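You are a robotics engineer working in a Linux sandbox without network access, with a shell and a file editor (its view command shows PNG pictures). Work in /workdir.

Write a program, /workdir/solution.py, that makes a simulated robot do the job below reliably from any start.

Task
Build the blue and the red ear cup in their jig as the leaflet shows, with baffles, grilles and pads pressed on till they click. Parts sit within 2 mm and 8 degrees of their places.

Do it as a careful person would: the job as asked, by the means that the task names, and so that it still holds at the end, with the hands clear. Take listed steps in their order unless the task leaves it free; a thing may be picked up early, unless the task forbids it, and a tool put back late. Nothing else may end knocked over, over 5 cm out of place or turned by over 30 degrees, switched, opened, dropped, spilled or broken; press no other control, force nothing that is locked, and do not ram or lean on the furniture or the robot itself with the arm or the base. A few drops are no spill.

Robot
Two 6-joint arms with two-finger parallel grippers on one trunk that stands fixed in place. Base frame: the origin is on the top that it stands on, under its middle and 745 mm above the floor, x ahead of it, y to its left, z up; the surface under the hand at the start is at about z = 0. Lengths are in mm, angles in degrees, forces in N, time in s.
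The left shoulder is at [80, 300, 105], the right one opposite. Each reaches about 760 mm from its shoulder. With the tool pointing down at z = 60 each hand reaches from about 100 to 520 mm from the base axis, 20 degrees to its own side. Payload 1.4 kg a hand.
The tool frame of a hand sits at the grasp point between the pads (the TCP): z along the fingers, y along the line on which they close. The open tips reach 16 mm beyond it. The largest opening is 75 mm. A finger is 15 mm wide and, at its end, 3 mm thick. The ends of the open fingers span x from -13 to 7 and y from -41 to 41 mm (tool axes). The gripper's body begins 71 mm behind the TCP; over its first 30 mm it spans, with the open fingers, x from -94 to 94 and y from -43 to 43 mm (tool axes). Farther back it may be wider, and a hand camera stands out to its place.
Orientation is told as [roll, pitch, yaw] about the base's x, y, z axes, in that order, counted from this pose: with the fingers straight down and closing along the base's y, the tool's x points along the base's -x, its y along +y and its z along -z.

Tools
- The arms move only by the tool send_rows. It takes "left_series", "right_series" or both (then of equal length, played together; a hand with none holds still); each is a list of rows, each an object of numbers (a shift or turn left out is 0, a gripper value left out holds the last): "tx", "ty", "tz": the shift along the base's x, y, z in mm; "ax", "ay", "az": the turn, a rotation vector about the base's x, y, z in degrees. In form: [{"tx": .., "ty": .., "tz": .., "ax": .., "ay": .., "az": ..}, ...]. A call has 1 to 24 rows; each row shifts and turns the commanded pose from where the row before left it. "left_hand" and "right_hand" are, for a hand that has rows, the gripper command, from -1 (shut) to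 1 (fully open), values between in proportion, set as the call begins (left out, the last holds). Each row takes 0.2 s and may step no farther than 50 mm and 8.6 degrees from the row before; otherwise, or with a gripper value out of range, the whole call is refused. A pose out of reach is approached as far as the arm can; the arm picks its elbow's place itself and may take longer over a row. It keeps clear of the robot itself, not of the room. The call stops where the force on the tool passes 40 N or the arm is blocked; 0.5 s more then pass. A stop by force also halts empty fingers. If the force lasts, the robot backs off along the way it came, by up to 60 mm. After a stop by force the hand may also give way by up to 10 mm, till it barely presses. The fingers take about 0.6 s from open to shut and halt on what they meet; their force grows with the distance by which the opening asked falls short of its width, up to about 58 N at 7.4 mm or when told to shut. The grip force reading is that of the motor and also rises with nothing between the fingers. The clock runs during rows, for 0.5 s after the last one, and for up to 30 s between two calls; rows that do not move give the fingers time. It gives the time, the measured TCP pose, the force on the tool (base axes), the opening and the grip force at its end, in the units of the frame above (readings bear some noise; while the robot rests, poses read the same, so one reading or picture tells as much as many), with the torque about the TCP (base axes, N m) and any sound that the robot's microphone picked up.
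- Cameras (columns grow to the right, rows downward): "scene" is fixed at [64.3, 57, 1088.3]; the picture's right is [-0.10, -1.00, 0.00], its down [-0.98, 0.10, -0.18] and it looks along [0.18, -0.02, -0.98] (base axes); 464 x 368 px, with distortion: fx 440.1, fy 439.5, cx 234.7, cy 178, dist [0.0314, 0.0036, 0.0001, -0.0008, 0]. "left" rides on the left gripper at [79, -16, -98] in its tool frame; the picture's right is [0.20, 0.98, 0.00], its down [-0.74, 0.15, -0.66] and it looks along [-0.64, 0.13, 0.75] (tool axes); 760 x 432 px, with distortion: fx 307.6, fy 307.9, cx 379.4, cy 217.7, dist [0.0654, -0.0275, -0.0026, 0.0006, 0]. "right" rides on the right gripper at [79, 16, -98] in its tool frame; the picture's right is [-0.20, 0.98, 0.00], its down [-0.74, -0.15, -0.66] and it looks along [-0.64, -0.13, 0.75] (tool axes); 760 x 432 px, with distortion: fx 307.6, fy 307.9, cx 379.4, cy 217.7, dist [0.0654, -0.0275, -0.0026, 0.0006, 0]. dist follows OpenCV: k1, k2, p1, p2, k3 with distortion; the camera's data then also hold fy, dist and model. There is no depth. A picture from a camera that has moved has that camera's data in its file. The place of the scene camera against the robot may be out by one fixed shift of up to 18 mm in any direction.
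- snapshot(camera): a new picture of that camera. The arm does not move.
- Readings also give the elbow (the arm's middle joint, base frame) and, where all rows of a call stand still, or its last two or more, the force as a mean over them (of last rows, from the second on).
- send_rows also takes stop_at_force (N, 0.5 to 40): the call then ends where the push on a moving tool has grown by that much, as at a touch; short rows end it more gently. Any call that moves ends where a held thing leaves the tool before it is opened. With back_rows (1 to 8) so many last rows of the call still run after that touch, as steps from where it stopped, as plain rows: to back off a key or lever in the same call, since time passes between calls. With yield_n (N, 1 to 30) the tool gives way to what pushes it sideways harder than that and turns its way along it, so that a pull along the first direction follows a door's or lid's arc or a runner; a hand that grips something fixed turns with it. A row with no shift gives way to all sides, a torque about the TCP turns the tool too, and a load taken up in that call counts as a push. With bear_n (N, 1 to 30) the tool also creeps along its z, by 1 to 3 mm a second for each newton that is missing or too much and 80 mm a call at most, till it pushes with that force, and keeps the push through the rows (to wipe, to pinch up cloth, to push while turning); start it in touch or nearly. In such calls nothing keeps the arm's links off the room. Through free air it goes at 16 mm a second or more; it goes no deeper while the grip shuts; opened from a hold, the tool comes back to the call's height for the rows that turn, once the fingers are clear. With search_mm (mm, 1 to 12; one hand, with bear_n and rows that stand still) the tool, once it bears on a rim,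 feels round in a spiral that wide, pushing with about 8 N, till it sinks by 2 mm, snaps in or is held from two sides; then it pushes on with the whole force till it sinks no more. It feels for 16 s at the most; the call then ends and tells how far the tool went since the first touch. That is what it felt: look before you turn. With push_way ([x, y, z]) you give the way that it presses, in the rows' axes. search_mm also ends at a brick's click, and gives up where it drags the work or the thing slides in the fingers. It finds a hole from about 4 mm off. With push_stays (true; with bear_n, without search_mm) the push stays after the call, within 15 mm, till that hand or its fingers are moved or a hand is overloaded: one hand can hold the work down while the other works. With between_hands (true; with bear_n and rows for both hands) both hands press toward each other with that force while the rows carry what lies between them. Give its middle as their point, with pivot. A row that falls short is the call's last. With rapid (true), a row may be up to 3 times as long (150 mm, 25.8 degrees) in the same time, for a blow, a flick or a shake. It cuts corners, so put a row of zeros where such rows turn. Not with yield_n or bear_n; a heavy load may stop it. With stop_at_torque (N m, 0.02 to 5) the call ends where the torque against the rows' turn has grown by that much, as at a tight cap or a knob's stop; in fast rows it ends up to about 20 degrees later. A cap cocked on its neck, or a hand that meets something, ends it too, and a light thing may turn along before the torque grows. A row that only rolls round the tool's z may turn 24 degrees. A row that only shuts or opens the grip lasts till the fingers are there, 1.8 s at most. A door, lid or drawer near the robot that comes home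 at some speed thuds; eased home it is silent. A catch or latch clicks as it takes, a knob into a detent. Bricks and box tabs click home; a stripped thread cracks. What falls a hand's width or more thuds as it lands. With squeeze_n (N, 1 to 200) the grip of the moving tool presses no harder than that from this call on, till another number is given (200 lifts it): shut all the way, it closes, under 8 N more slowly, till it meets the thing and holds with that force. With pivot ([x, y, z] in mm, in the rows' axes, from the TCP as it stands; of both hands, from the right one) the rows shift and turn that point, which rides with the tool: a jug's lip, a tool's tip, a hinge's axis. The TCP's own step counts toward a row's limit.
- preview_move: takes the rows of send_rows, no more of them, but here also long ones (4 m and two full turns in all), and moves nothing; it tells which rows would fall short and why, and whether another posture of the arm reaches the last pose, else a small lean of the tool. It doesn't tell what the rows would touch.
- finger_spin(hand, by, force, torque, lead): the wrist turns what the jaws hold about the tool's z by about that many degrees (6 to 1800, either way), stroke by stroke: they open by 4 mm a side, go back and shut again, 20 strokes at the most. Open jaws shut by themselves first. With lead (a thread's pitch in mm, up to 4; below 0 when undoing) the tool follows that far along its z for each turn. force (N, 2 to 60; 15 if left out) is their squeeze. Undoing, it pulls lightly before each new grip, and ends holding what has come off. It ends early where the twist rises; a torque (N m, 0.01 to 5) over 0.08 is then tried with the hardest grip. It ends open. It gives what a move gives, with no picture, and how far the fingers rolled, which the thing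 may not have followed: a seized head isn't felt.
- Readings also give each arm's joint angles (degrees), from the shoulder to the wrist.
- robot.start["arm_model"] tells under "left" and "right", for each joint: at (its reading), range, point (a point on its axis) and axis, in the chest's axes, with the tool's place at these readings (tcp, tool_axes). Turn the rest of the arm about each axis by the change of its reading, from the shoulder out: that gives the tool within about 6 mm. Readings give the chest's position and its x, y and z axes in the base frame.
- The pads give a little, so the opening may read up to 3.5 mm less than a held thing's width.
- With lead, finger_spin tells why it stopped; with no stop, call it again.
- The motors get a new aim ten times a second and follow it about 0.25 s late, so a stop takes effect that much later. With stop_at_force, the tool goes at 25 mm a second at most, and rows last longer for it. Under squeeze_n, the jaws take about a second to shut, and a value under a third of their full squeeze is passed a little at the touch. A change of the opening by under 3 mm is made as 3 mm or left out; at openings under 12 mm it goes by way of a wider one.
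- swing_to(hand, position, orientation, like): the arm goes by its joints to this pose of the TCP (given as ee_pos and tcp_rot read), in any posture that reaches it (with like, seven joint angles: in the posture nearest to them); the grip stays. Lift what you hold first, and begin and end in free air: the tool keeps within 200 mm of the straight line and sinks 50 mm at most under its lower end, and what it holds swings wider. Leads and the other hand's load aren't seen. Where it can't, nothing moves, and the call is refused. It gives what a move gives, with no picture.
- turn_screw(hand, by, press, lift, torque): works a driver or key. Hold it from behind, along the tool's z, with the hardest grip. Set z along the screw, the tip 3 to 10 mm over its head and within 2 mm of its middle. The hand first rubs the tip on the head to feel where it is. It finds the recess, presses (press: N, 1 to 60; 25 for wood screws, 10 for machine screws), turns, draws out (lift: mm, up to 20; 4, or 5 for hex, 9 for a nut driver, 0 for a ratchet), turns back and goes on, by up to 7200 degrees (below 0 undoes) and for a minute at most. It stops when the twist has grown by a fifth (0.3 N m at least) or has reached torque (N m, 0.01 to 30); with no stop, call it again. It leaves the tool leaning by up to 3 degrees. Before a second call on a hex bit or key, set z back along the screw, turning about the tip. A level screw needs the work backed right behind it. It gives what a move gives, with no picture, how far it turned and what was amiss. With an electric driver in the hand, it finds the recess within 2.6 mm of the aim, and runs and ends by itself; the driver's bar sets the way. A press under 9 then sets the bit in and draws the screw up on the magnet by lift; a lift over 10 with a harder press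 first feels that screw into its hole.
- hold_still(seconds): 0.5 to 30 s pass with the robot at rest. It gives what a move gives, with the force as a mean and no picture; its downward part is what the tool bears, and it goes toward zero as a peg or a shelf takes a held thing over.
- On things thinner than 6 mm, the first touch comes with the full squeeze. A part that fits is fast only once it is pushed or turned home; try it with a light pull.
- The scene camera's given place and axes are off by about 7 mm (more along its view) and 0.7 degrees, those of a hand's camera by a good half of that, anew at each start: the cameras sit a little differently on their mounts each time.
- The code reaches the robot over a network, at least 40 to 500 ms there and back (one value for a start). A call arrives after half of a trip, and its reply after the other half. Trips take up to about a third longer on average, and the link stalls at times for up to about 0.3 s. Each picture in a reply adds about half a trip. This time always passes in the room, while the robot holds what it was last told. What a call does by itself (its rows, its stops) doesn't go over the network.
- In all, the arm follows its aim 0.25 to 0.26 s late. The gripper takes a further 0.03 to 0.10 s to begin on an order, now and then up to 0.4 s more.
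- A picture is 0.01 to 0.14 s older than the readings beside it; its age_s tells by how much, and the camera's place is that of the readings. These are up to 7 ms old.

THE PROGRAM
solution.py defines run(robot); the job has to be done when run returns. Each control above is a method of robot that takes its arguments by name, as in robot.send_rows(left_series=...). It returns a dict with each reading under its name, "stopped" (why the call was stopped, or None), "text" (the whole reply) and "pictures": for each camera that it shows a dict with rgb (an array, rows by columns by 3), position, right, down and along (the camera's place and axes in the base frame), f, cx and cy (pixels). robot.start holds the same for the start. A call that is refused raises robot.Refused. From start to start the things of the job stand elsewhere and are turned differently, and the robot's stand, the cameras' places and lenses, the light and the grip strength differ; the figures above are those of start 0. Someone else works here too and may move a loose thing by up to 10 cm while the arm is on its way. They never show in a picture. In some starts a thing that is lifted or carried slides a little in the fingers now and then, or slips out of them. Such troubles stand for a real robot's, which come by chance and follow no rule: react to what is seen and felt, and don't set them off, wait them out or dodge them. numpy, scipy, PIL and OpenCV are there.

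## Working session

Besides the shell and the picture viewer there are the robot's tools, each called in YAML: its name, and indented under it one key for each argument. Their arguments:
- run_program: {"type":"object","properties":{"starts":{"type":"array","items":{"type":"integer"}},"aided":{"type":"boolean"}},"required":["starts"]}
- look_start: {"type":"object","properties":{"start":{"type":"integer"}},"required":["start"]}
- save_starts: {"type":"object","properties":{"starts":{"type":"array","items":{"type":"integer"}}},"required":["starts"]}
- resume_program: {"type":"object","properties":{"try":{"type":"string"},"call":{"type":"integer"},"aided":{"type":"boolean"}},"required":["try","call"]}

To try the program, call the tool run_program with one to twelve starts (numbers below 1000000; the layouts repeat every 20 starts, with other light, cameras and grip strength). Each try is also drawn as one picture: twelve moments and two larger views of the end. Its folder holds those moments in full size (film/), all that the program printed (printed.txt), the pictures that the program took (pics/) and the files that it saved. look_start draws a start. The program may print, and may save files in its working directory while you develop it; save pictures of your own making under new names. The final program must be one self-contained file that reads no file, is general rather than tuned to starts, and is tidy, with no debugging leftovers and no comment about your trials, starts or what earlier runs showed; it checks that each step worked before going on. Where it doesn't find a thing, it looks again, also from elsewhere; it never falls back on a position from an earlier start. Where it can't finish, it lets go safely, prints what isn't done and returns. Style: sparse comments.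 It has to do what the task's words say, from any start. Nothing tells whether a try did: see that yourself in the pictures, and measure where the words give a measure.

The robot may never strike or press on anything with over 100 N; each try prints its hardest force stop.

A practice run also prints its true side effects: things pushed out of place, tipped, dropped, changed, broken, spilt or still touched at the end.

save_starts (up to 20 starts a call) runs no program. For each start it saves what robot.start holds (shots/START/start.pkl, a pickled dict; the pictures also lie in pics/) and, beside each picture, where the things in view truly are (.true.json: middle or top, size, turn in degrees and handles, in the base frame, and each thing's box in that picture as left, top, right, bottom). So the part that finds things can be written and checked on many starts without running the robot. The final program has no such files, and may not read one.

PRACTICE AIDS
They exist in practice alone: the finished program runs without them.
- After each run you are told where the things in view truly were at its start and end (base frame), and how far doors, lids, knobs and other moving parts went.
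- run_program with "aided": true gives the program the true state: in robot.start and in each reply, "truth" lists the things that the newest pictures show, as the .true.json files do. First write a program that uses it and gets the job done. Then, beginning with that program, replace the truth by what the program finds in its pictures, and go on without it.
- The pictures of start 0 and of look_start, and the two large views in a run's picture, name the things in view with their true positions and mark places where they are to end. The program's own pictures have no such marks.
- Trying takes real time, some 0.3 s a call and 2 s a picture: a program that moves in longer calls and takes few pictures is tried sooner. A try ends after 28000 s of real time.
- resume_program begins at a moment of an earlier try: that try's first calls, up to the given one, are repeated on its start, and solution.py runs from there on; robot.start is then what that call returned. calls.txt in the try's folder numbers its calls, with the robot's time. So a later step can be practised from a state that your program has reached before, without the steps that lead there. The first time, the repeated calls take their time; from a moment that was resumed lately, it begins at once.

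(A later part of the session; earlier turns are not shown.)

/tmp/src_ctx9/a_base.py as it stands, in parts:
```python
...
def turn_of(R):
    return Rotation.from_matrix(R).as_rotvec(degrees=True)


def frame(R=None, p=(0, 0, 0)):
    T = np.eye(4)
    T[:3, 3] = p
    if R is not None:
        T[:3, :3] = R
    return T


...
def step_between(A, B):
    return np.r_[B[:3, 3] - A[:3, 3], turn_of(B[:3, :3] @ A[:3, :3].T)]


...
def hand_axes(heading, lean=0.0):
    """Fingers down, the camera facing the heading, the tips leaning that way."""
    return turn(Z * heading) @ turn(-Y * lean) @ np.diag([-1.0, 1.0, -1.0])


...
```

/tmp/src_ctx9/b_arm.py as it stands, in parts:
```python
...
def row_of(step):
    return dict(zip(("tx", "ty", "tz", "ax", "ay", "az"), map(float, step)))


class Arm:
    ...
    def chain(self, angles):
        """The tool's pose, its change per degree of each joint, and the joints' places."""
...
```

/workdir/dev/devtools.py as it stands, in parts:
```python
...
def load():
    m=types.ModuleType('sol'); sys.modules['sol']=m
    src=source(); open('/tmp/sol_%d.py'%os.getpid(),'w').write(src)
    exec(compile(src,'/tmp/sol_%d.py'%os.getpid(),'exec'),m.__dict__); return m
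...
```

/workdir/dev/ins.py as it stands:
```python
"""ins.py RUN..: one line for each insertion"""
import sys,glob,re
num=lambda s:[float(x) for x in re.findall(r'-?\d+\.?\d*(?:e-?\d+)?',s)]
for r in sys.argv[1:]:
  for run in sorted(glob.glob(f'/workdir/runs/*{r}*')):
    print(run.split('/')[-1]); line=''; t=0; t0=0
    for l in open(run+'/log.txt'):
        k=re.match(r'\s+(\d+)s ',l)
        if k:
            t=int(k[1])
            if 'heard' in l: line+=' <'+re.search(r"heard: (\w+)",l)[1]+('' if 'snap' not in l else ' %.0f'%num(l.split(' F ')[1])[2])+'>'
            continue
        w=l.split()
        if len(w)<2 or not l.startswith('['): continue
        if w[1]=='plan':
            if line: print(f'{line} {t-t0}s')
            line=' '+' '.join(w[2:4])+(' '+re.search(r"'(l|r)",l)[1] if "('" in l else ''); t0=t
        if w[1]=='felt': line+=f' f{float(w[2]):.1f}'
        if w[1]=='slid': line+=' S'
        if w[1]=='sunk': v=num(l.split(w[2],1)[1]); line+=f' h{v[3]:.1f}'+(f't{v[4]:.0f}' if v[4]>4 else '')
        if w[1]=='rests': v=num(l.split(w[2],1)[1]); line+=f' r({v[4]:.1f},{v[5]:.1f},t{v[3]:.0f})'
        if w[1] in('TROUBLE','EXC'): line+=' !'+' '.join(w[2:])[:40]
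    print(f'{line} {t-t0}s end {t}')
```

```bash
cd /workdir; sed -n 1015,1075p runs/030_start77/log.txt | cut -c1-230; echo; sed -n 1526,1560p runs/030_start64/log.txt | cut -c1-230; cat runs/030_start77/printed.txt runs/030_start64/printed.txt | cut -c1-300
```

```text
[976] go left [ 78. 111. 150.] 7.933189443309303 False
[976] go left [ 78. 111. 150.] 10.75034870815594 False
[976] go left [ 78. 111. 150.] 13.582309461302899 False
    868s l n11 tip [ 79.7 101.9 114.2] F [ 1.8 -3.4  2.2] gap 0.0 {'left_hand': -1.0} 
[978] go left [ 79. 101. 130.] 9.173378849437157 9
  pic 122 left
[978] go left [ 79. 101. 130.] 9.545551068307248 False
[978] go left [ 78. 111. 130.] 11.853554631464718 False
[978] go left [ 78. 111. 130.] 14.652409410879514 False
[978] go left [ 78. 111. 130.] 17.432333458715974 False
[978] fit driver None [ 72.73 164.9   10.  ] (np.float64(0.68), array([ 73.2, 164.6,   5.8]), 1)
[978] found driver None [ 73.2 164.6   5.8] 1 0.68
[996] plan driver blue [ 73. 165.   6.] 4.9 ('left', np.int64(330), -6)
    886s l n6 tip [ 78.3 138.3  79.2] F [ 0.2  2.7 -1.1] gap 53.5 {'left_hand': 0.43999999999999995} ['stops so far: 1', "stopped in row 4 (left hand): the arm was blocked (arm near the robot's body); the commanded pose is now the
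[997] TROUBLE the left arm was stopped (stopped in row 4 (left hand): the arm was blocked (arm near the robot's body); the commanded pose is now the measured one)
[1058] plan driver blue [ 73. 165.   6.] 8.6 ('left', np.int64(285), -14)
[1129] regained left [0. 0. 0.] [-0.26 -0.34  0.33 -0.19 -0.13 -0.61]
[1129] regained right [0. 0. 0.] [ 0.07 -0.01 -0.29  0.06 -0.    0.02]
    984s l n9 tip [ 72.4 166.1  46.3] F [ 2.3 -0.4  2.7] gap 53.5 {'left_hand': 0.43999999999999995} ['stops so far: 1']
[1130] go left [ 75. 163.  63.] 15.414771628847973 7
  pic 123 left
  sight driver pic 123 agr 0.82 at [ 73.2 165.5   5.2] tilt 0.9 moved [ 0.1  0.9 -0.5] TRUE [73.0, 166.0, 6.0] t0 y141.0
    986s l n5 tip [ 73.  167.5  19. ] F [-0.2 -0.3  2.7] gap 53.5  ['stops so far: 1']
  pic 124 left
  sight driver pic 124 agr 0.91 at [ 74.2 165.4   5.1] tilt 0.6 moved [ 0.9 -0.1 -0.1] TRUE [73.0, 166.0, 6.0] t0 y141.0
    988s l n3 tip [ 73.8 166.4  10.6] F [1.5 0.6 3.1] gap 53.5  ['stops so far: 1']
    989s l n2 tip [ 73.7 166.3   5.9] F [ 1.4 -2.  -1.9] gap 53.5  ['stops so far: 1']
    990s l n2 tip [ 73.9 165.5   8.1] F [0.  2.3 1.5] gap 53.5  ['stops so far: 1']
    991s l n2 tip [ 73.5 168.8   6.3] F [ 0.2  0.1 -1.7] gap 53.5  ['stops so far: 1']
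    992s l n2 tip [ 73.6 167.    7. ] F [ 0.2  0.4 -0.1] gap 53.5  ['stops so far: 1']
[1136] settle left 4 [ 0.11  0.18 -0.19 -0.13 -0.35 -0.16]
[1136] miss [-0.1 -0.2  0.2  0.1  0.4  0.2]
    994s l n7 tip [ 73.6 167.    7. ] F [ 0.4 -0.3 -0.4] gap 38.2 {'squeeze_n': 30, 'left_hand': -1.0} ['stops so far: 1']
[1138] gripped driver 40 38.2
    996s l n5 tip [ 73.9 165.4  28.4] F [-1.6 -1.2 -3.5] gap 38.2  ['stops so far: 1']
  pic 125 left
  sight driver pic 125 agr 0.95 at [ 74.4 163.3  26.7] tilt 0.6 moved [-0.1  0.5 -0.2] TRUE [74.0, 164.0, 28.0] t0 y141.0
  sight driver pic 125 agr 0.94 at [ 74.4 163.4  26.9] tilt 0.9 moved [-0.1  0.7 -0. ] TRUE [74.0, 164.0, 28.0] t0 y141.0
[1140] held [ 0.4 -0.   0.3 -0.1  0.1 -0. ] [1.08 0.94]
    999s l n9 tip [249.8 122.   64.2] F [-4.2  3.6 -2.9] gap 38.2  ['stops so far: 1']
[1143] go left [249. 114.  83.] 6.652520224073939 7
  pic 126 left
[1144] anchor 122 0.62 [ 0.05  0.52 -0.02 -0.03 -0.16 -0.13]
  sight shell pic 126 agr 0.82 at [247.  115.5  22.8] tilt 0.0 moved [-0.1 -0.3  0.1] TRUE [247.0, 117.0, 20.0] t0 y8.0
  sight driver pic 126 agr 0.89 at [251.  120.5  62.1] tilt 0.4 moved [ 0.1 -0.1 -0.3] TRUE [251.0, 122.0, 63.0] t1 y171.0
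  sight driver pic 126 agr 0.90 at [251.2 120.5  61.6] tilt 1.0 moved [ 0.4 -0.1 -0.7] TRUE [251.0, 122.0, 63.0] t1 y171.0
[1144] held [-0.2  0.   0.2 -0.   0.  -0. ] [1.02 0.9 ]
    1001s l n5 tip [248.2 117.7  51.8] F [0.2 1.5 2.5] gap 38.2  ['stops so far: 1']
    1002s l n2 tip [245.5 116.4  49.8] F [-1.9  2.  -1.7] gap 38.2  ['stops so far: 1']
[1147] settle left 1 [ 0.58  0.34  0.44 -0.03 -0.02  0.13]
  pic 127 left
[1148] anchor 124 0.65 [ 0.65  0.96  0.2  -0.03 -0.14  0.17]
  sight shell pic 127 agr 0.87 at [247.  115.5  22.6] tilt 0.0 moved [-0.1 -0.2 -0.1] TRUE [247.0, 117.0, 20.0] t0 y8.0
  sight driver pic 127 agr 0.88 at [246.3 114.5  47.6] tilt 0.1 moved [ 0.   0.1 -0. ] TRUE [246.0, 116.0, 48.0] t1 y171.0
  sight driver pic 127 agr 0.88 at [246.4 114.5  47.3] tilt 0.7 moved [ 0.2  0.1 -0.3] TRUE [246.0, 116.0, 48.0] t1 y171.0
[1148] held [ 0.   0.1  0.  -0.1 -0.  -0. ] [1.01 0.88]
    1004s l n2 tip [245.3 112.7  48.8] F [-0.7 -1.6 -0.4] gap 38.2  ['stops so far: 1']
    1005s l n2 tip [244.8 112.3  48.8] F [-0.5  1.  -0.4] gap 38.2  ['stops so far: 1']
[1150] settle left 2 [-0.38  0.67 -0.28  0.15  0.36 -0.24]
    1006s l n5 tip [244.1 112.8  44.9] F [-2.8  3.6  0.9] gap 38.2  ['stops so far: 1']
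[1152] dipped 3.92 [-2.8  3.6  0.9]

[964] anchor 150 0.71 [-0.09 -0.21  0.01  0.1   0.07  0.02]
  sight shell pic 174 agr 0.83 at [296.1 117.2  22.7] tilt 0.0 moved [-0.6  0.5 -0.1] TRUE [296.0, 118.0, 20.0] t0 y178.0
  sight pad pic 174 agr 0.88 at [297.2 116.5  45.8] tilt 0.1 moved [ 0.4 -0.2  0.4] TRUE [296.0, 118.0, 46.0] t0 y-127.0
  sight pad pic 174 agr 0.88 at [297.1 116.5  46. ] tilt 0.6 moved [ 0.3 -0.2 -1.4] TRUE [296.0, 118.0, 46.0] t0 y-127.0
  sight pad pic 174 agr 0.87 at [297.2 116.5  45.9] tilt 0.5 moved [ 0. -0. -1.] TRUE [296.0, 118.0, 46.0] t0 y-127.0
[964] rests pad [ 0.45 -0.19  0.42] 0.1 -0.03 1.41 0
[974] plan pad red [ 174. -283.    9.] 4.1 ('right', np.int64(300), 0)
    971s l n9 tip [256.  338.4 123.1] F [4.7 0.3 2. ] gap 41.8  
[975] go left [257. 335. 140.] 8.102308378268631 7
    973s r n10 tip [ 185.1 -298.4   77.3] F [-2.1 -0.5 -1.8] gap 71.9 {'right_hand': 0.9199999999999999} ['stops so far: 1', "stopped in row 8 (right hand): the arm was blocked (arm near the robot's body); the commanded pose is no
[976] TROUBLE the right arm was stopped (stopped in row 8 (right hand): the arm was blocked (arm near the robot's body); the commanded pose is now the measured one)
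[998] plan pad red [ 174. -283.    9.] 10.9 ('right', np.int64(315), -14)
[1013] plan aside pad [ 174. -283.    9.] ('right', np.int64(330), -22, array([150., -51.,   1.]))
[1013] regained left [0. 0. 0.] [-0.02 -0.03  0.    0.03  0.06  0.  ]
[1014] regained right [0. 0. 0.] [ 0.01 -0.06  0.27  0.08  0.    0.5 ]
    1004s r n7 tip [ 171.3 -282.9   44.3] F [ 0.5 -1.5  2.3] gap 71.9 {'right_hand': 0.9199999999999999} ['stops so far: 1']
[1014] go right [ 177. -285.   59.] 13.751200219625275 5
  pic 175 right
  sight pad pic 175 agr 1.00 at [ 175.4 -282.6    7.8] tilt 0.7 moved [ 1.1  1.  -0.9] TRUE [174.0, -283.0, 8.0] t0 y-88.0
    1006s r n5 tip [ 171.8 -282.3   23.8] F [-0.2 -0.5  1.6] gap 71.9  ['stops so far: 1']
  pic 176 right
  sight pad pic 176 agr 1.00 at [ 175.1 -282.8    7.8] tilt 0.8 moved [-0.2 -0.3  0. ] TRUE [174.0, -283.0, 8.0] t0 y-88.0
    1008s r n4 tip [ 171.9 -281.8    7.1] F [ 0.4 -0.4  2.8] gap 71.9  ['stops so far: 1']
    1009s r n2 tip [ 173.6 -281.4    3.7] F [ 1.9  0.8 -1.5] gap 71.9  ['stops so far: 1']
[1018] settle right 1 [-0.88 -0.   -0.06 -0.09 -0.16 -0.52]
[1018] miss [0.9 0.  0.1 0.1 0.2 0.5]
    1011s r n7 tip [ 173.5 -281.2    4. ] F [ 0.  -0.1  0. ] gap 57.2 {'squeeze_n': 6, 'right_hand': -1.0} ['stops so far: 1']
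[1019] gripped pad 58 57.2
    1013s r n5 tip [ 174.9 -281.3   27.3] F [-0.5  0.5 -2.9] gap 57.2  ['stops so far: 1']
  pic 177 right
  sight pad pic 177 agr 0.84 at [ 176.9 -282.5   31.3] tilt 2.0 moved [-0.  -0.1  0.1] TRUE [176.0, -283.0, 32.0] t1 y-88.0
  sight pad pic 177 agr 0.84 at [ 176.9 -282.5   31.5] tilt 1.4 moved [-0.1 -0.1  0.3] TRUE [176.0, -283.0, 32.0] t1 y-88.0
[1021] held [-0.  -0.1 -0.2  0.   0.   0. ] [0.97 0.84]
    1017s r n14 tip [159.5 -67.7  53.4] F [-3.2 -6.3 -0.8] gap 57.2  ['stops so far: 1']
    1018s r n4 tip [144.9 -52.5  31.6] F [ 0.1 -0.5  2.7] gap 57.2  ['stops so far: 1']
Trying again: a driver is not where it was
Trying again: the left arm was stopped (stopped in row 4 (left hand): the arm was blocked (arm near the robot's body); the commanded pose is now the measured one)
Both cups are built.
Trying again: the right arm was stopped (stopped in row 8 (right hand): the arm was blocked (arm near the robot's body); the commanded pose is now the measured one)
Both cups are built.
```

```bash
cd /workdir; for r in runs/030_*; do grep -h '\] settle' $r/log.txt | awk '{print $4}' | sort -n | uniq -c | awk '{printf "%s:%s ",$2,$1}'; echo; done
```

```text
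1:16 2:19 3:15 4:9 5:4 6:4 7:2 8:1 9:1 
0:5 1:17 2:16 3:7 4:12 5:5 6:2 8:2 9:3 
0:1 1:14 2:16 3:16 4:6 5:6 8:2 9:5 
0:4 1:18 2:16 3:9 4:4 5:7 6:6 7:2 8:1 9:9 
0:1 1:26 2:13 3:13 4:5 5:2 6:2 7:1 8:1 
0:2 1:13 2:17 3:8 4:10 5:4 6:4 7:1 8:1 9:1 
0:1 1:5 2:7 3:9 4:3 5:4 6:1 8:2 9:2 
0:2 1:14 2:20 3:7 4:8 5:4 6:3 7:3 8:1 9:151 
```

```bash
cd /workdir; grep -n -i 'block\|stopped' runs/030_start64/calls.txt runs/030_start77/calls.txt | cut -c1-200; grep -n ' 97[0-9]\.[0-9] s' runs/030_start64/calls.txt | head -20;  grep -n ' 88[4-7]\.[0-9] s' runs/030_start77/calls.txt | head -20; cat dev/stub.py; ls dev
```

```text
757:757 970.8 s send_rows
758:758 971.0 s preview_move
759:759 973.1 s send_rows
1290:1290 884.0 s preview_move
1291:1291 884.3 s preview_move
1292:1292 884.5 s preview_move
1293:1293 884.7 s preview_move
1294:1294 886.1 s send_rows
import sys; sys.path.insert(0,'/workdir/dev')
import devtools, traceback
def run(robot):
    m=devtools.load(); rec=devtools.Rec(m,robot)
    try: m.run(robot)
    except Exception: rec('EXC',traceback.format_exc()); print('EXC')
    rec.save(rec.bench)
__pycache__
aimerr.py
boardfit.py
cam.py
devtools.py
dips.py
ed.py
errfit.py
fingfit.py
heldfit.py
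ins.py
jig_006_start0.pkl
jig_006_start4.pkl
jigba.py
jigerr.py
jigfit.pkl
kin.py
lash.py
lash2.py
leads.py
leads2.py
lensfit.py
lg.py
libfit.py
marks.py
mkpics.py
mksurv.py
rawlib.py
refit.py
shapefit.py
slips.py
stiff.py
stub.py
t1.py
t10.py
t11.py
t12.py
t13.py
t14.py
t2.py
t3.py
t4.py
t5.py
t6.py
t7.py
t8.py
t9.py
tr.py
z.py
zp.py
```

```bash
cd /workdir; cat > solution.py <<'E'
import sys; sys.path.insert(0,'/workdir/dev')
import devtools, numpy as np
def run(robot):
    s=robot.start
    side=min(('left','right'),key=lambda k:s[k+'_ee_pos'][0])
    print(s['text'][:1500])
    for name,r in [('tx',1),('tx',-1),('ty',1),('ty',-1),('tz',-1),('tz',1),('az',1),('az',-1)]:
        t=robot.preview_move(**{side+'_series':[{name:r*(2 if name[0]=='t' else 1.5)}]*24})['text']
        print(name,r,t[:230].replace('\n',' | '))
E
```

```text
(no output)
```

resume_program:
  try: "030_start64"
  call: 759

```text
start 64: the program ran to its end; ended at 975 s after 8 calls; force stops 0; side effects: none; picture: runs/031_start64/film.png
truly, at the start (base frame, mm): cup shell middle [419.0, 285.0, 18.0], turned -146.0 degrees; speaker driver middle [426.0, 79.0, 6.0], turned 145.0 degrees; cup shell middle [505.0, -350.0, 12.0], turned 104.0 degrees; speaker driver middle [360.0, -133.0, 12.0], turned 147.0 degrees; baffle ring middle [399.0, 411.0, 18.0], turned -87.0 degrees; speaker grille middle [317.0, 415.0, 16.0], turned -90.0 degrees; ear pad middle [424.0, 169.0, 8.0], turned -165.0 degrees; baffle ring middle [399.0, -280.0, 18.0], turned -90.0 degrees; speaker grille middle [347.0, -212.0, 10.0], turned -85.0 degrees; ear pad middle [174.0, -283.0, 8.0], turned -88.0 degrees; small driver carton middle [657.0, -405.0, 50.0], turned -95.0 degrees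; leaflet middle [613.0, -43.0, 133.0], turned -86.0 degrees; small pad carton middle [657.0, 545.0, 50.0], turned -92.0 degrees
truly, at the end (base frame, mm): cup shell middle [296.0, 118.0, 20.0], turned 178.0 degrees; speaker driver middle [296.0, 118.0, 36.0], turned 165.0 degrees; baffle ring middle [296.0, 118.0, 33.0], turned -137.0 degrees; speaker grille middle [296.0, 118.0, 41.0], turned -142.0 degrees; ear pad middle [296.0, 118.0, 46.0], turned -127.0 degrees; ear pad middle [174.0, -283.0, 8.0], turned -88.0 degrees
time_s: 973.1
left_ee_pos: [256.3, 338.4, 138.8]
left_tcp_rot: [-0.1, 0.1, 12.2]
left_contact_force: [-0.2, -0.4, 0.5]
left_moment: [-0.01, -0.02, -0.02]
left_finger_gap: 41.8
left_grip_force: 0.0
left_joint angles: [-11.3, -6.0, 0.0, 107.2, 79.0, 89.9, 0.9]
left_elbow: [52.0, 297.9, 368.1]
right_ee_pos: [184.9, -294.6, 93.2]
right_tcp_rot: [1.0, 2.0, -44.5]
right_contact_force: [-2.4, 0.5, -2.4]
right_moment: [0.01, 0.02, -0.02]
right_finger_gap: 71.9
right_grip_force: 0.0
right_joint angles: [-11.3, -24.3, 0.0, 131.3, 74.2, 88.0, 33.2]
right_elbow: [-27.1, -282.9, 346.0]
right joints allow a turn about the tool's z of: [70.0, -160.0]
chest position: [0.1, -0.2, 104.7]
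chest axes: [[1.0, 0.0, 0.0], [0.0, 1.0, 0.0], [0.0, 0.0, 1.0]]
stops so far: 1
stopped in row 8 (right hand): the arm was blocked (arm near the robot's body); the commanded pose is now the measured one
tx 1 every row is in reach
tx -1 every row is in reach
ty 1 every row is in reach
ty -1 every row is in reach
tz -1 every row is in reach
tz 1 every row is in reach
az 1 every row is in reach
az -1 every row is in reach
```

View /workdir/runs/031_start64/film.png

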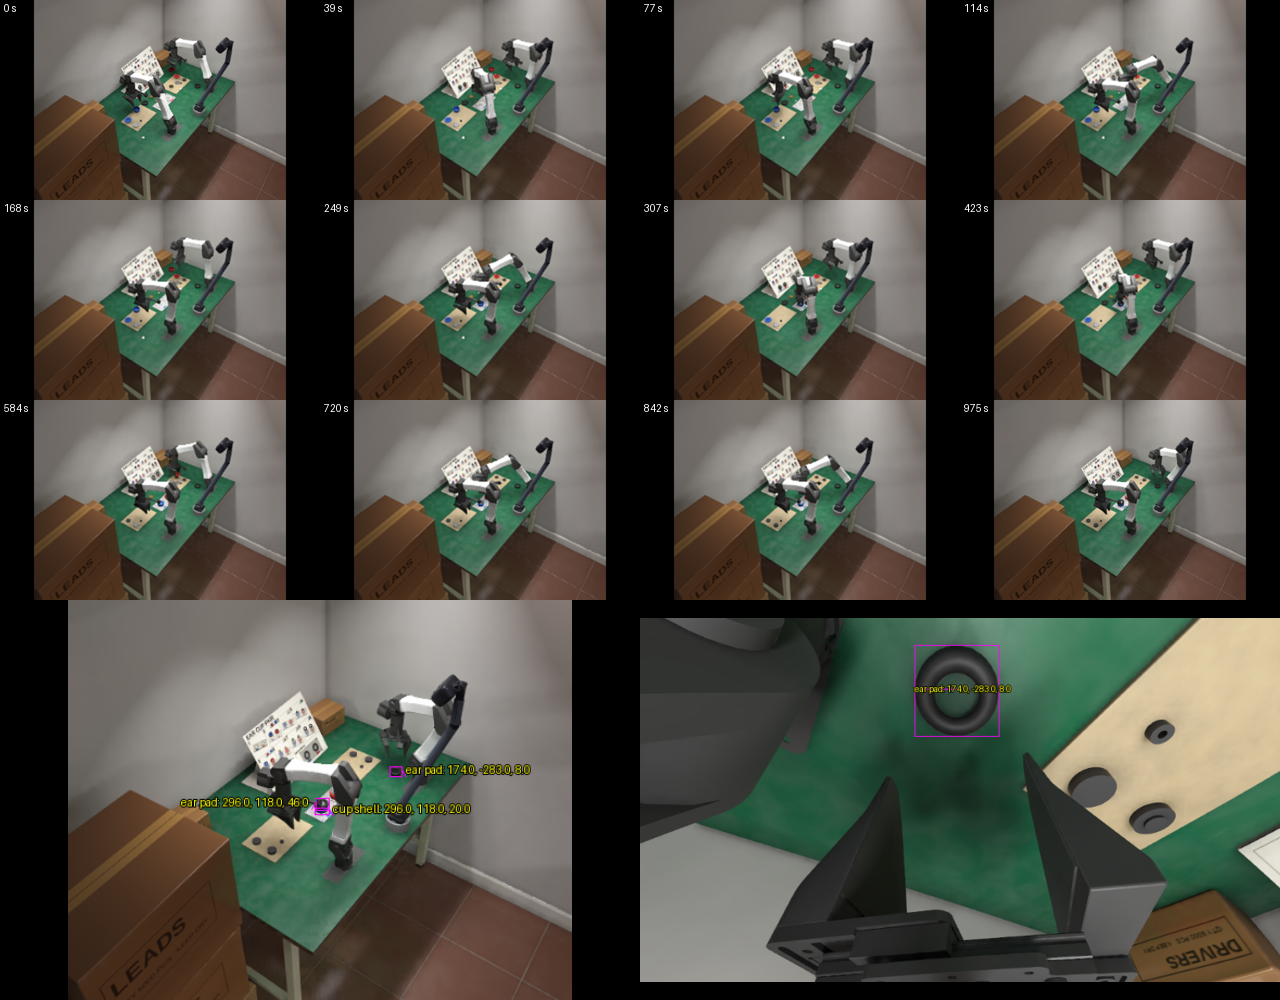

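```bash
cd /workdir; cat > solution.py <<'E'
import sys; sys.path.insert(0,'/workdir/dev')
import devtools, numpy as np
def run(robot):
    s=robot.start
    side=min(('left','right'),key=lambda k:s[k+'_ee_pos'][0])
    for name,r in [('tx',-1),('ty',-1),('ty',1),('tz',-1),('az',1),('az',-1)]:
      for d in (3,6,10,15,20,30,45,70):
        t=robot.preview_move(**{side+'_series':[{name:r*d}]})['text']
        if 'every row' not in t:
            print(name,r*d,t[:330].replace('\n',' | ')); break
E
```

```text
(no output)
```

resume_program:
  try: "030_start64"
  call: 759

```text
start 64: the program ran to its end; ended at 982 s after 46 calls; force stops 0; side effects: none; picture: runs/032_start64/film.png
truly, at the start (base frame, mm): cup shell middle [419.0, 285.0, 18.0], turned -146.0 degrees; speaker driver middle [426.0, 79.0, 6.0], turned 145.0 degrees; cup shell middle [505.0, -350.0, 12.0], turned 104.0 degrees; speaker driver middle [360.0, -133.0, 12.0], turned 147.0 degrees; baffle ring middle [399.0, 411.0, 18.0], turned -87.0 degrees; speaker grille middle [317.0, 415.0, 16.0], turned -90.0 degrees; ear pad middle [424.0, 169.0, 8.0], turned -165.0 degrees; baffle ring middle [399.0, -280.0, 18.0], turned -90.0 degrees; speaker grille middle [347.0, -212.0, 10.0], turned -85.0 degrees; ear pad middle [174.0, -283.0, 8.0], turned -88.0 degrees; small driver carton middle [657.0, -405.0, 50.0], turned -95.0 degrees; leaflet middle [613.0, -43.0, 133.0], turned -86.0 degrees; small pad carton middle [657.0, 545.0, 50.0], turned -92.0 degrees
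truly, at the end (base frame, mm): cup shell middle [296.0, 118.0, 20.0], turned 178.0 degrees; baffle ring middle [296.0, 118.0, 33.0], turned -137.0 degrees; ear pad middle [296.0, 118.0, 46.0], turned -127.0 degrees; ear pad middle [174.0, -283.0, 8.0], turned -88.0 degrees
tx -30 right hand would fall short: row 1 (row 1: the arm would meet the robot's body; short by 4.0 mm and 0.0 degrees; no clear posture reaches the last pose from here; it does with the tool turned by [-11.0, 10.0, 0.0] degrees about the base axes)
```

```bash
cd /workdir; cat > /tmp/a.py <<'E'
import sys; sys.path.insert(0,'dev')
import devtools as D, numpy as np, glob, re
m=D.load(); np.set_printoptions(precision=2,suppress=True,linewidth=200)
import pickle
out={}
for run,t0,side in (('030_start64',973.1,'right'),('030_start77',886.1,'left')):
    d=pickle.load(open('runs/'+run+'/data.pkl','rb'))
    arm=[a for a in d['bench'].arms if a.side==side][0]
    for s,aim,before,ang,F,M,t in d['sends']:
        if s==side and abs(t-t0)<0.3:
            print(aim,before,ang)
            for a in (aim,before,ang): T=arm.chain(a)[0]; print(T[:3,3],m.turn_of(T[:3,:3]@m.hand_axes(0).T))
            out[side]=arm.chain(aim)[0]
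    del d
pickle.dump(out,open('/tmp/tgt.pkl','wb'))
E
python /tmp/a.py; cat > solution.py <<'E'
import sys; sys.path.insert(0,'/workdir/dev')
import devtools, numpy as np, pickle
def run(robot):
    m=devtools.load()
    s=robot.start
    side=min(('left','right'),key=lambda k:s[k+'_ee_pos'][0])
    T=pickle.load(open('/tmp/tgt.pkl','rb'))[side]
    R=m.Rotation.from_euler("xyz", s[side + "_tcp_rot"], degrees=True).as_matrix() @ m.hand_axes(0)
    row=m.row_of(m.step_between(m.frame(R,s[side+'_ee_pos']),T))
    print(robot.preview_move(**{side+'_series':[row]})['text'])
    for name,r in [('tx',-1),('ty',-1),('ty',1),('tz',-1),('az',1),('az',-1)]:
      for d in (3,6,10,15,20,30,45,70):
        t=robot.preview_move(**{side+'_series':[row,{name:r*d}]})['text']
        if 'every row' not in t:
            print(name,r*d,t[:130].replace('\n',' | ')); break
E
```

```text
[-10.07 -28.15 142.18  68.45  87.12  48.46] [-11.31  -4.68 105.17  80.09  88.81  -1.7 ] [-11.32 -24.36 131.19  74.27  88.04  33.18]
[ 169.75 -277.6    55.54] [  1.99   3.45 -58.58]
[ 260.29 -337.9   142.4 ] [ 1.25  0.45 -9.61]
[ 185.01 -294.69   93.06] [  1.76   1.5  -44.52]
[ 64.76 -16.59 135.71  68.17  82.78  37.66] [ 71.98 -11.56 113.16  78.64  87.5   50.25] [ 67.04 -15.78 125.62  73.8   85.25  43.72]
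[ 69.62 168.06  62.32] [  1.16  10.27 -26.57]
[ 79.74 106.56 134.99] [ -1.01   2.32 -21.73]
[ 78.82 142.61  98.01] [  0.29   6.01 -23.15]
```

resume_program:
  try: "030_start64"
  call: 759

```text
start 64: the program ran to its end; ended at 975 s after 7 calls; force stops 0; side effects: none; picture: runs/033_start64/film.png
truly, at the start (base frame, mm): cup shell middle [419.0, 285.0, 18.0], turned -146.0 degrees; speaker driver middle [426.0, 79.0, 6.0], turned 145.0 degrees; cup shell middle [505.0, -350.0, 12.0], turned 104.0 degrees; speaker driver middle [360.0, -133.0, 12.0], turned 147.0 degrees; baffle ring middle [399.0, 411.0, 18.0], turned -87.0 degrees; speaker grille middle [317.0, 415.0, 16.0], turned -90.0 degrees; ear pad middle [424.0, 169.0, 8.0], turned -165.0 degrees; baffle ring middle [399.0, -280.0, 18.0], turned -90.0 degrees; speaker grille middle [347.0, -212.0, 10.0], turned -85.0 degrees; ear pad middle [174.0, -283.0, 8.0], turned -88.0 degrees; small driver carton middle [657.0, -405.0, 50.0], turned -95.0 degrees; leaflet middle [613.0, -43.0, 133.0], turned -86.0 degrees; small pad carton middle [657.0, 545.0, 50.0], turned -92.0 degrees
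truly, at the end (base frame, mm): cup shell middle [296.0, 118.0, 20.0], turned 178.0 degrees; baffle ring middle [296.0, 118.0, 33.0], turned -137.0 degrees; ear pad middle [296.0, 118.0, 46.0], turned -127.0 degrees; ear pad middle [174.0, -283.0, 8.0], turned -88.0 degrees
right hand would fall short: row 1 (row 1: the arm would meet the robot's body; short by 11.0 mm and 4.0 degrees; no clear posture reaches the last pose from here; it does with the tool turned by [-8.0, 13.0, 1.0] degrees about the base axes)
tx -3 right hand would fall short: row 1, 2 (row 1: the arm would meet the robot's body; short by 11.0 mm and 4.0 degrees; no clear post
ty -3 right hand would fall short: row 1, 2 (row 1: the arm would meet the robot's body; short by 11.0 mm and 4.0 degrees; no clear post
ty 3 right hand would fall short: row 1, 2 (row 1: the arm would meet the robot's body; short by 11.0 mm and 4.0 degrees; no clear post
tz -3 right hand would fall short: row 1, 2 (row 1: the arm would meet the robot's body; short by 11.0 mm and 4.0 degrees; no clear post
az 3 right hand would fall short: row 1, 2 (row 1: the arm would meet the robot's body; short by 11.0 mm and 4.0 degrees; no clear post
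az -3 right hand would fall short: row 1, 2 (row 1: the arm would meet the robot's body; short by 11.0 mm and 4.0 degrees; no clear post
```

```bash
cd /workdir; cat > solution.py <<'E'
import sys; sys.path.insert(0,'/workdir/dev')
import devtools, numpy as np, pickle
def run(robot):
    m=devtools.load()
    s=robot.start
    side=min(('left','right'),key=lambda k:s[k+'_ee_pos'][0])
    T=pickle.load(open('/tmp/tgt.pkl','rb'))[side]
    R=m.Rotation.from_euler("xyz", s[side + "_tcp_rot"], degrees=True).as_matrix() @ m.hand_axes(0)
    row=m.row_of(m.step_between(m.frame(R,s[side+'_ee_pos']),T))
    try: print('arg',robot.preview_move(**{side+'_series':[row],side+'_hand':-1})['text'][:120])
    except Exception as e: print(e)
    for h in (1,0.5,0,-0.5,-1):
        robot.send_rows(**{side+'_series':[{'tx':0}]*5,side+'_hand':h})
        print(h,robot.preview_move(**{side+'_series':[row]})['text'][:120])
E
```

```text
(no output)
```

resume_program:
  try: "030_start64"
  call: 759

```text
start 64: the program ran to its end; ended at 986 s after 11 calls; force stops 0; side effects: none; picture: runs/034_start64/film.png
truly, at the start (base frame, mm): cup shell middle [419.0, 285.0, 18.0], turned -146.0 degrees; speaker driver middle [426.0, 79.0, 6.0], turned 145.0 degrees; cup shell middle [505.0, -350.0, 12.0], turned 104.0 degrees; speaker driver middle [360.0, -133.0, 12.0], turned 147.0 degrees; baffle ring middle [399.0, 411.0, 18.0], turned -87.0 degrees; speaker grille middle [317.0, 415.0, 16.0], turned -90.0 degrees; ear pad middle [424.0, 169.0, 8.0], turned -165.0 degrees; baffle ring middle [399.0, -280.0, 18.0], turned -90.0 degrees; speaker grille middle [347.0, -212.0, 10.0], turned -85.0 degrees; ear pad middle [174.0, -283.0, 8.0], turned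 -88.0 degrees; small driver carton middle [657.0, -405.0, 50.0], turned -95.0 degrees; leaflet middle [613.0, -43.0, 133.0], turned -86.0 degrees; small pad carton middle [657.0, 545.0, 50.0], turned -92.0 degrees
truly, at the end (base frame, mm): cup shell middle [296.0, 118.0, 20.0], turned 178.0 degrees; baffle ring middle [296.0, 118.0, 33.0], turned -137.0 degrees; ear pad middle [296.0, 118.0, 46.0], turned -127.0 degrees; ear pad middle [174.0, -283.0, 8.0], turned -88.0 degrees
arg right hand would fall short: row 1 (row 1: the arm would meet the robot's body; short by 11.0 mm and 4.0 degrees; no cle
1 right hand would fall short: row 1 (row 1: the arm would meet the robot's body; short by 12.0 mm and 4.0 degrees; no cle
0.5 right hand would fall short: row 1 (row 1: the arm would meet the robot's body; short by 4.0 mm and 1.0 degrees; no clea
0 every row is in reach
-0.5 every row is in reach
-1 every row is in reach
```

```bash
cd /workdir; cp dev/stub.py solution.py; grep -h -A2 '\] miss' runs/0{2[5-9],30}_*/log.txt | grep -E 'miss|gripped' | sed 's/^\[[0-9]*\] //' | paste - - | python -c "
import sys,re,numpy as np
R=[]
for l in sys.stdin:
    v=[float(x) for x in re.findall(r'-?\d+\.?\d*',l)]
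    if 'gripped' in l and l.startswith('miss'): R.append((np.hypot(v[0],v[1]),v[2],np.linalg.norm(v[3:6]),l.split('gripped')[1].strip()))
print(len(R))
for r in sorted(R,key=lambda r:-max(r[0]/1.3,abs(r[1])))[:12]: print(np.round(r[:3],1),r[3])
"; python dev/ins.py 030_start72
```

```text
388
[1.6 5.9 2.6] driver 40 10.1
[1.9 4.3 0.5] lens 18 15.7
[1.5 3.  0.6] grille 45 43.7
[ 0.3 -2.5  0.9] shell 56 54.8
[1.1 1.9 0.4] grille 45 43.8
[0.4 1.5 0.6] driver 40 38.7
[1.5 1.4 0.8] grille 45 43.3
[0.4 1.4 0.6] shell 56 54.9
[ 1.7 -0.4  1.3] lens 18 17.0
[0.8 1.3 0.2] grille 45 43.2
[0.5 1.3 0.5] shell 56 54.7
[ 0.2 -1.3  0.6] shell 56 55.0
030_start72
 aside driver r 50s
 shell blue l S h0.6 r(-0.1,-1.0,t0) r(-0.1,-0.3,t0) 70s
 shell red r h-0.2 r(0.0,-2.0,t1) 34s
 lens blue r f0.0 h0.3 r(0.0,0.1,t0) 59s
 lens red r f-0.2 h0.7 r(-0.2,0.3,t0) 53s
 board blue r f-1.0 h0.2 r(0.6,0.3,t0) 52s
 board red r f-1.0 h0.2 r(0.2,0.2,t0) 49s
 baffle blue l h2.2 r(0.1,1.1,t0) r(0.2,0.8,t0) <snap 22> r(0.5,-1.7,t0) 85s
 baffle red r h0.3 r(-0.1,-0.3,t2) <snap 28> r(-0.0,-0.3,t0) 61s
 driver blue l f-1.0 h2.0 r(-0.2,0.3,t0) r(-0.3,0.9,t0) 75s
 driver red r S f-1.2 h1.1 r(0.5,0.8,t0) 48s
 grille blue r !a grille is not where it was 29s
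 grille blue l h0.9 r(-0.1,2.0,t0) r(-0.0,1.8,t0) <snap 22> r(0.0,0.5,t0) 98s
 grille red r S !a grille sits badly in the fingers 39s
 grille red r h1.3 r(-0.2,1.4,t0) <snap 23> r(-0.1,0.8,t0) 63s
 pad blue r !there is no clear way to a pad 0s
 pad blue r !there is no clear way to a pad 0s
 pad blue l S h4.6t8 r(-0.4,4.1,t0) r(-0.0,4.5,t1) r(0.0,4.5,t1) r(0.1,3.8,t1) r(0.5,2.2,t0) r(0.0,5.1,t0) r(0.8,4.6,t0) !a pad does not sit well in the blue cup 131s
 pad blue r S S h4.8t7 S h4.7t8 r(0.3,4.1,t0) r(0.1,3.7,t1) r(0.6,3.5,t1) r(0.3,1.5,t0) r(-0.1,3.5,t1) r(-0.5,2.8,t0) <snap 27> r(-0.3,1.1,t0) 131s
 pad red r S h2.7t8 r(-0.1,1.4,t0) <snap 22> r(-0.1,1.1,t0) 63s end 1355
```

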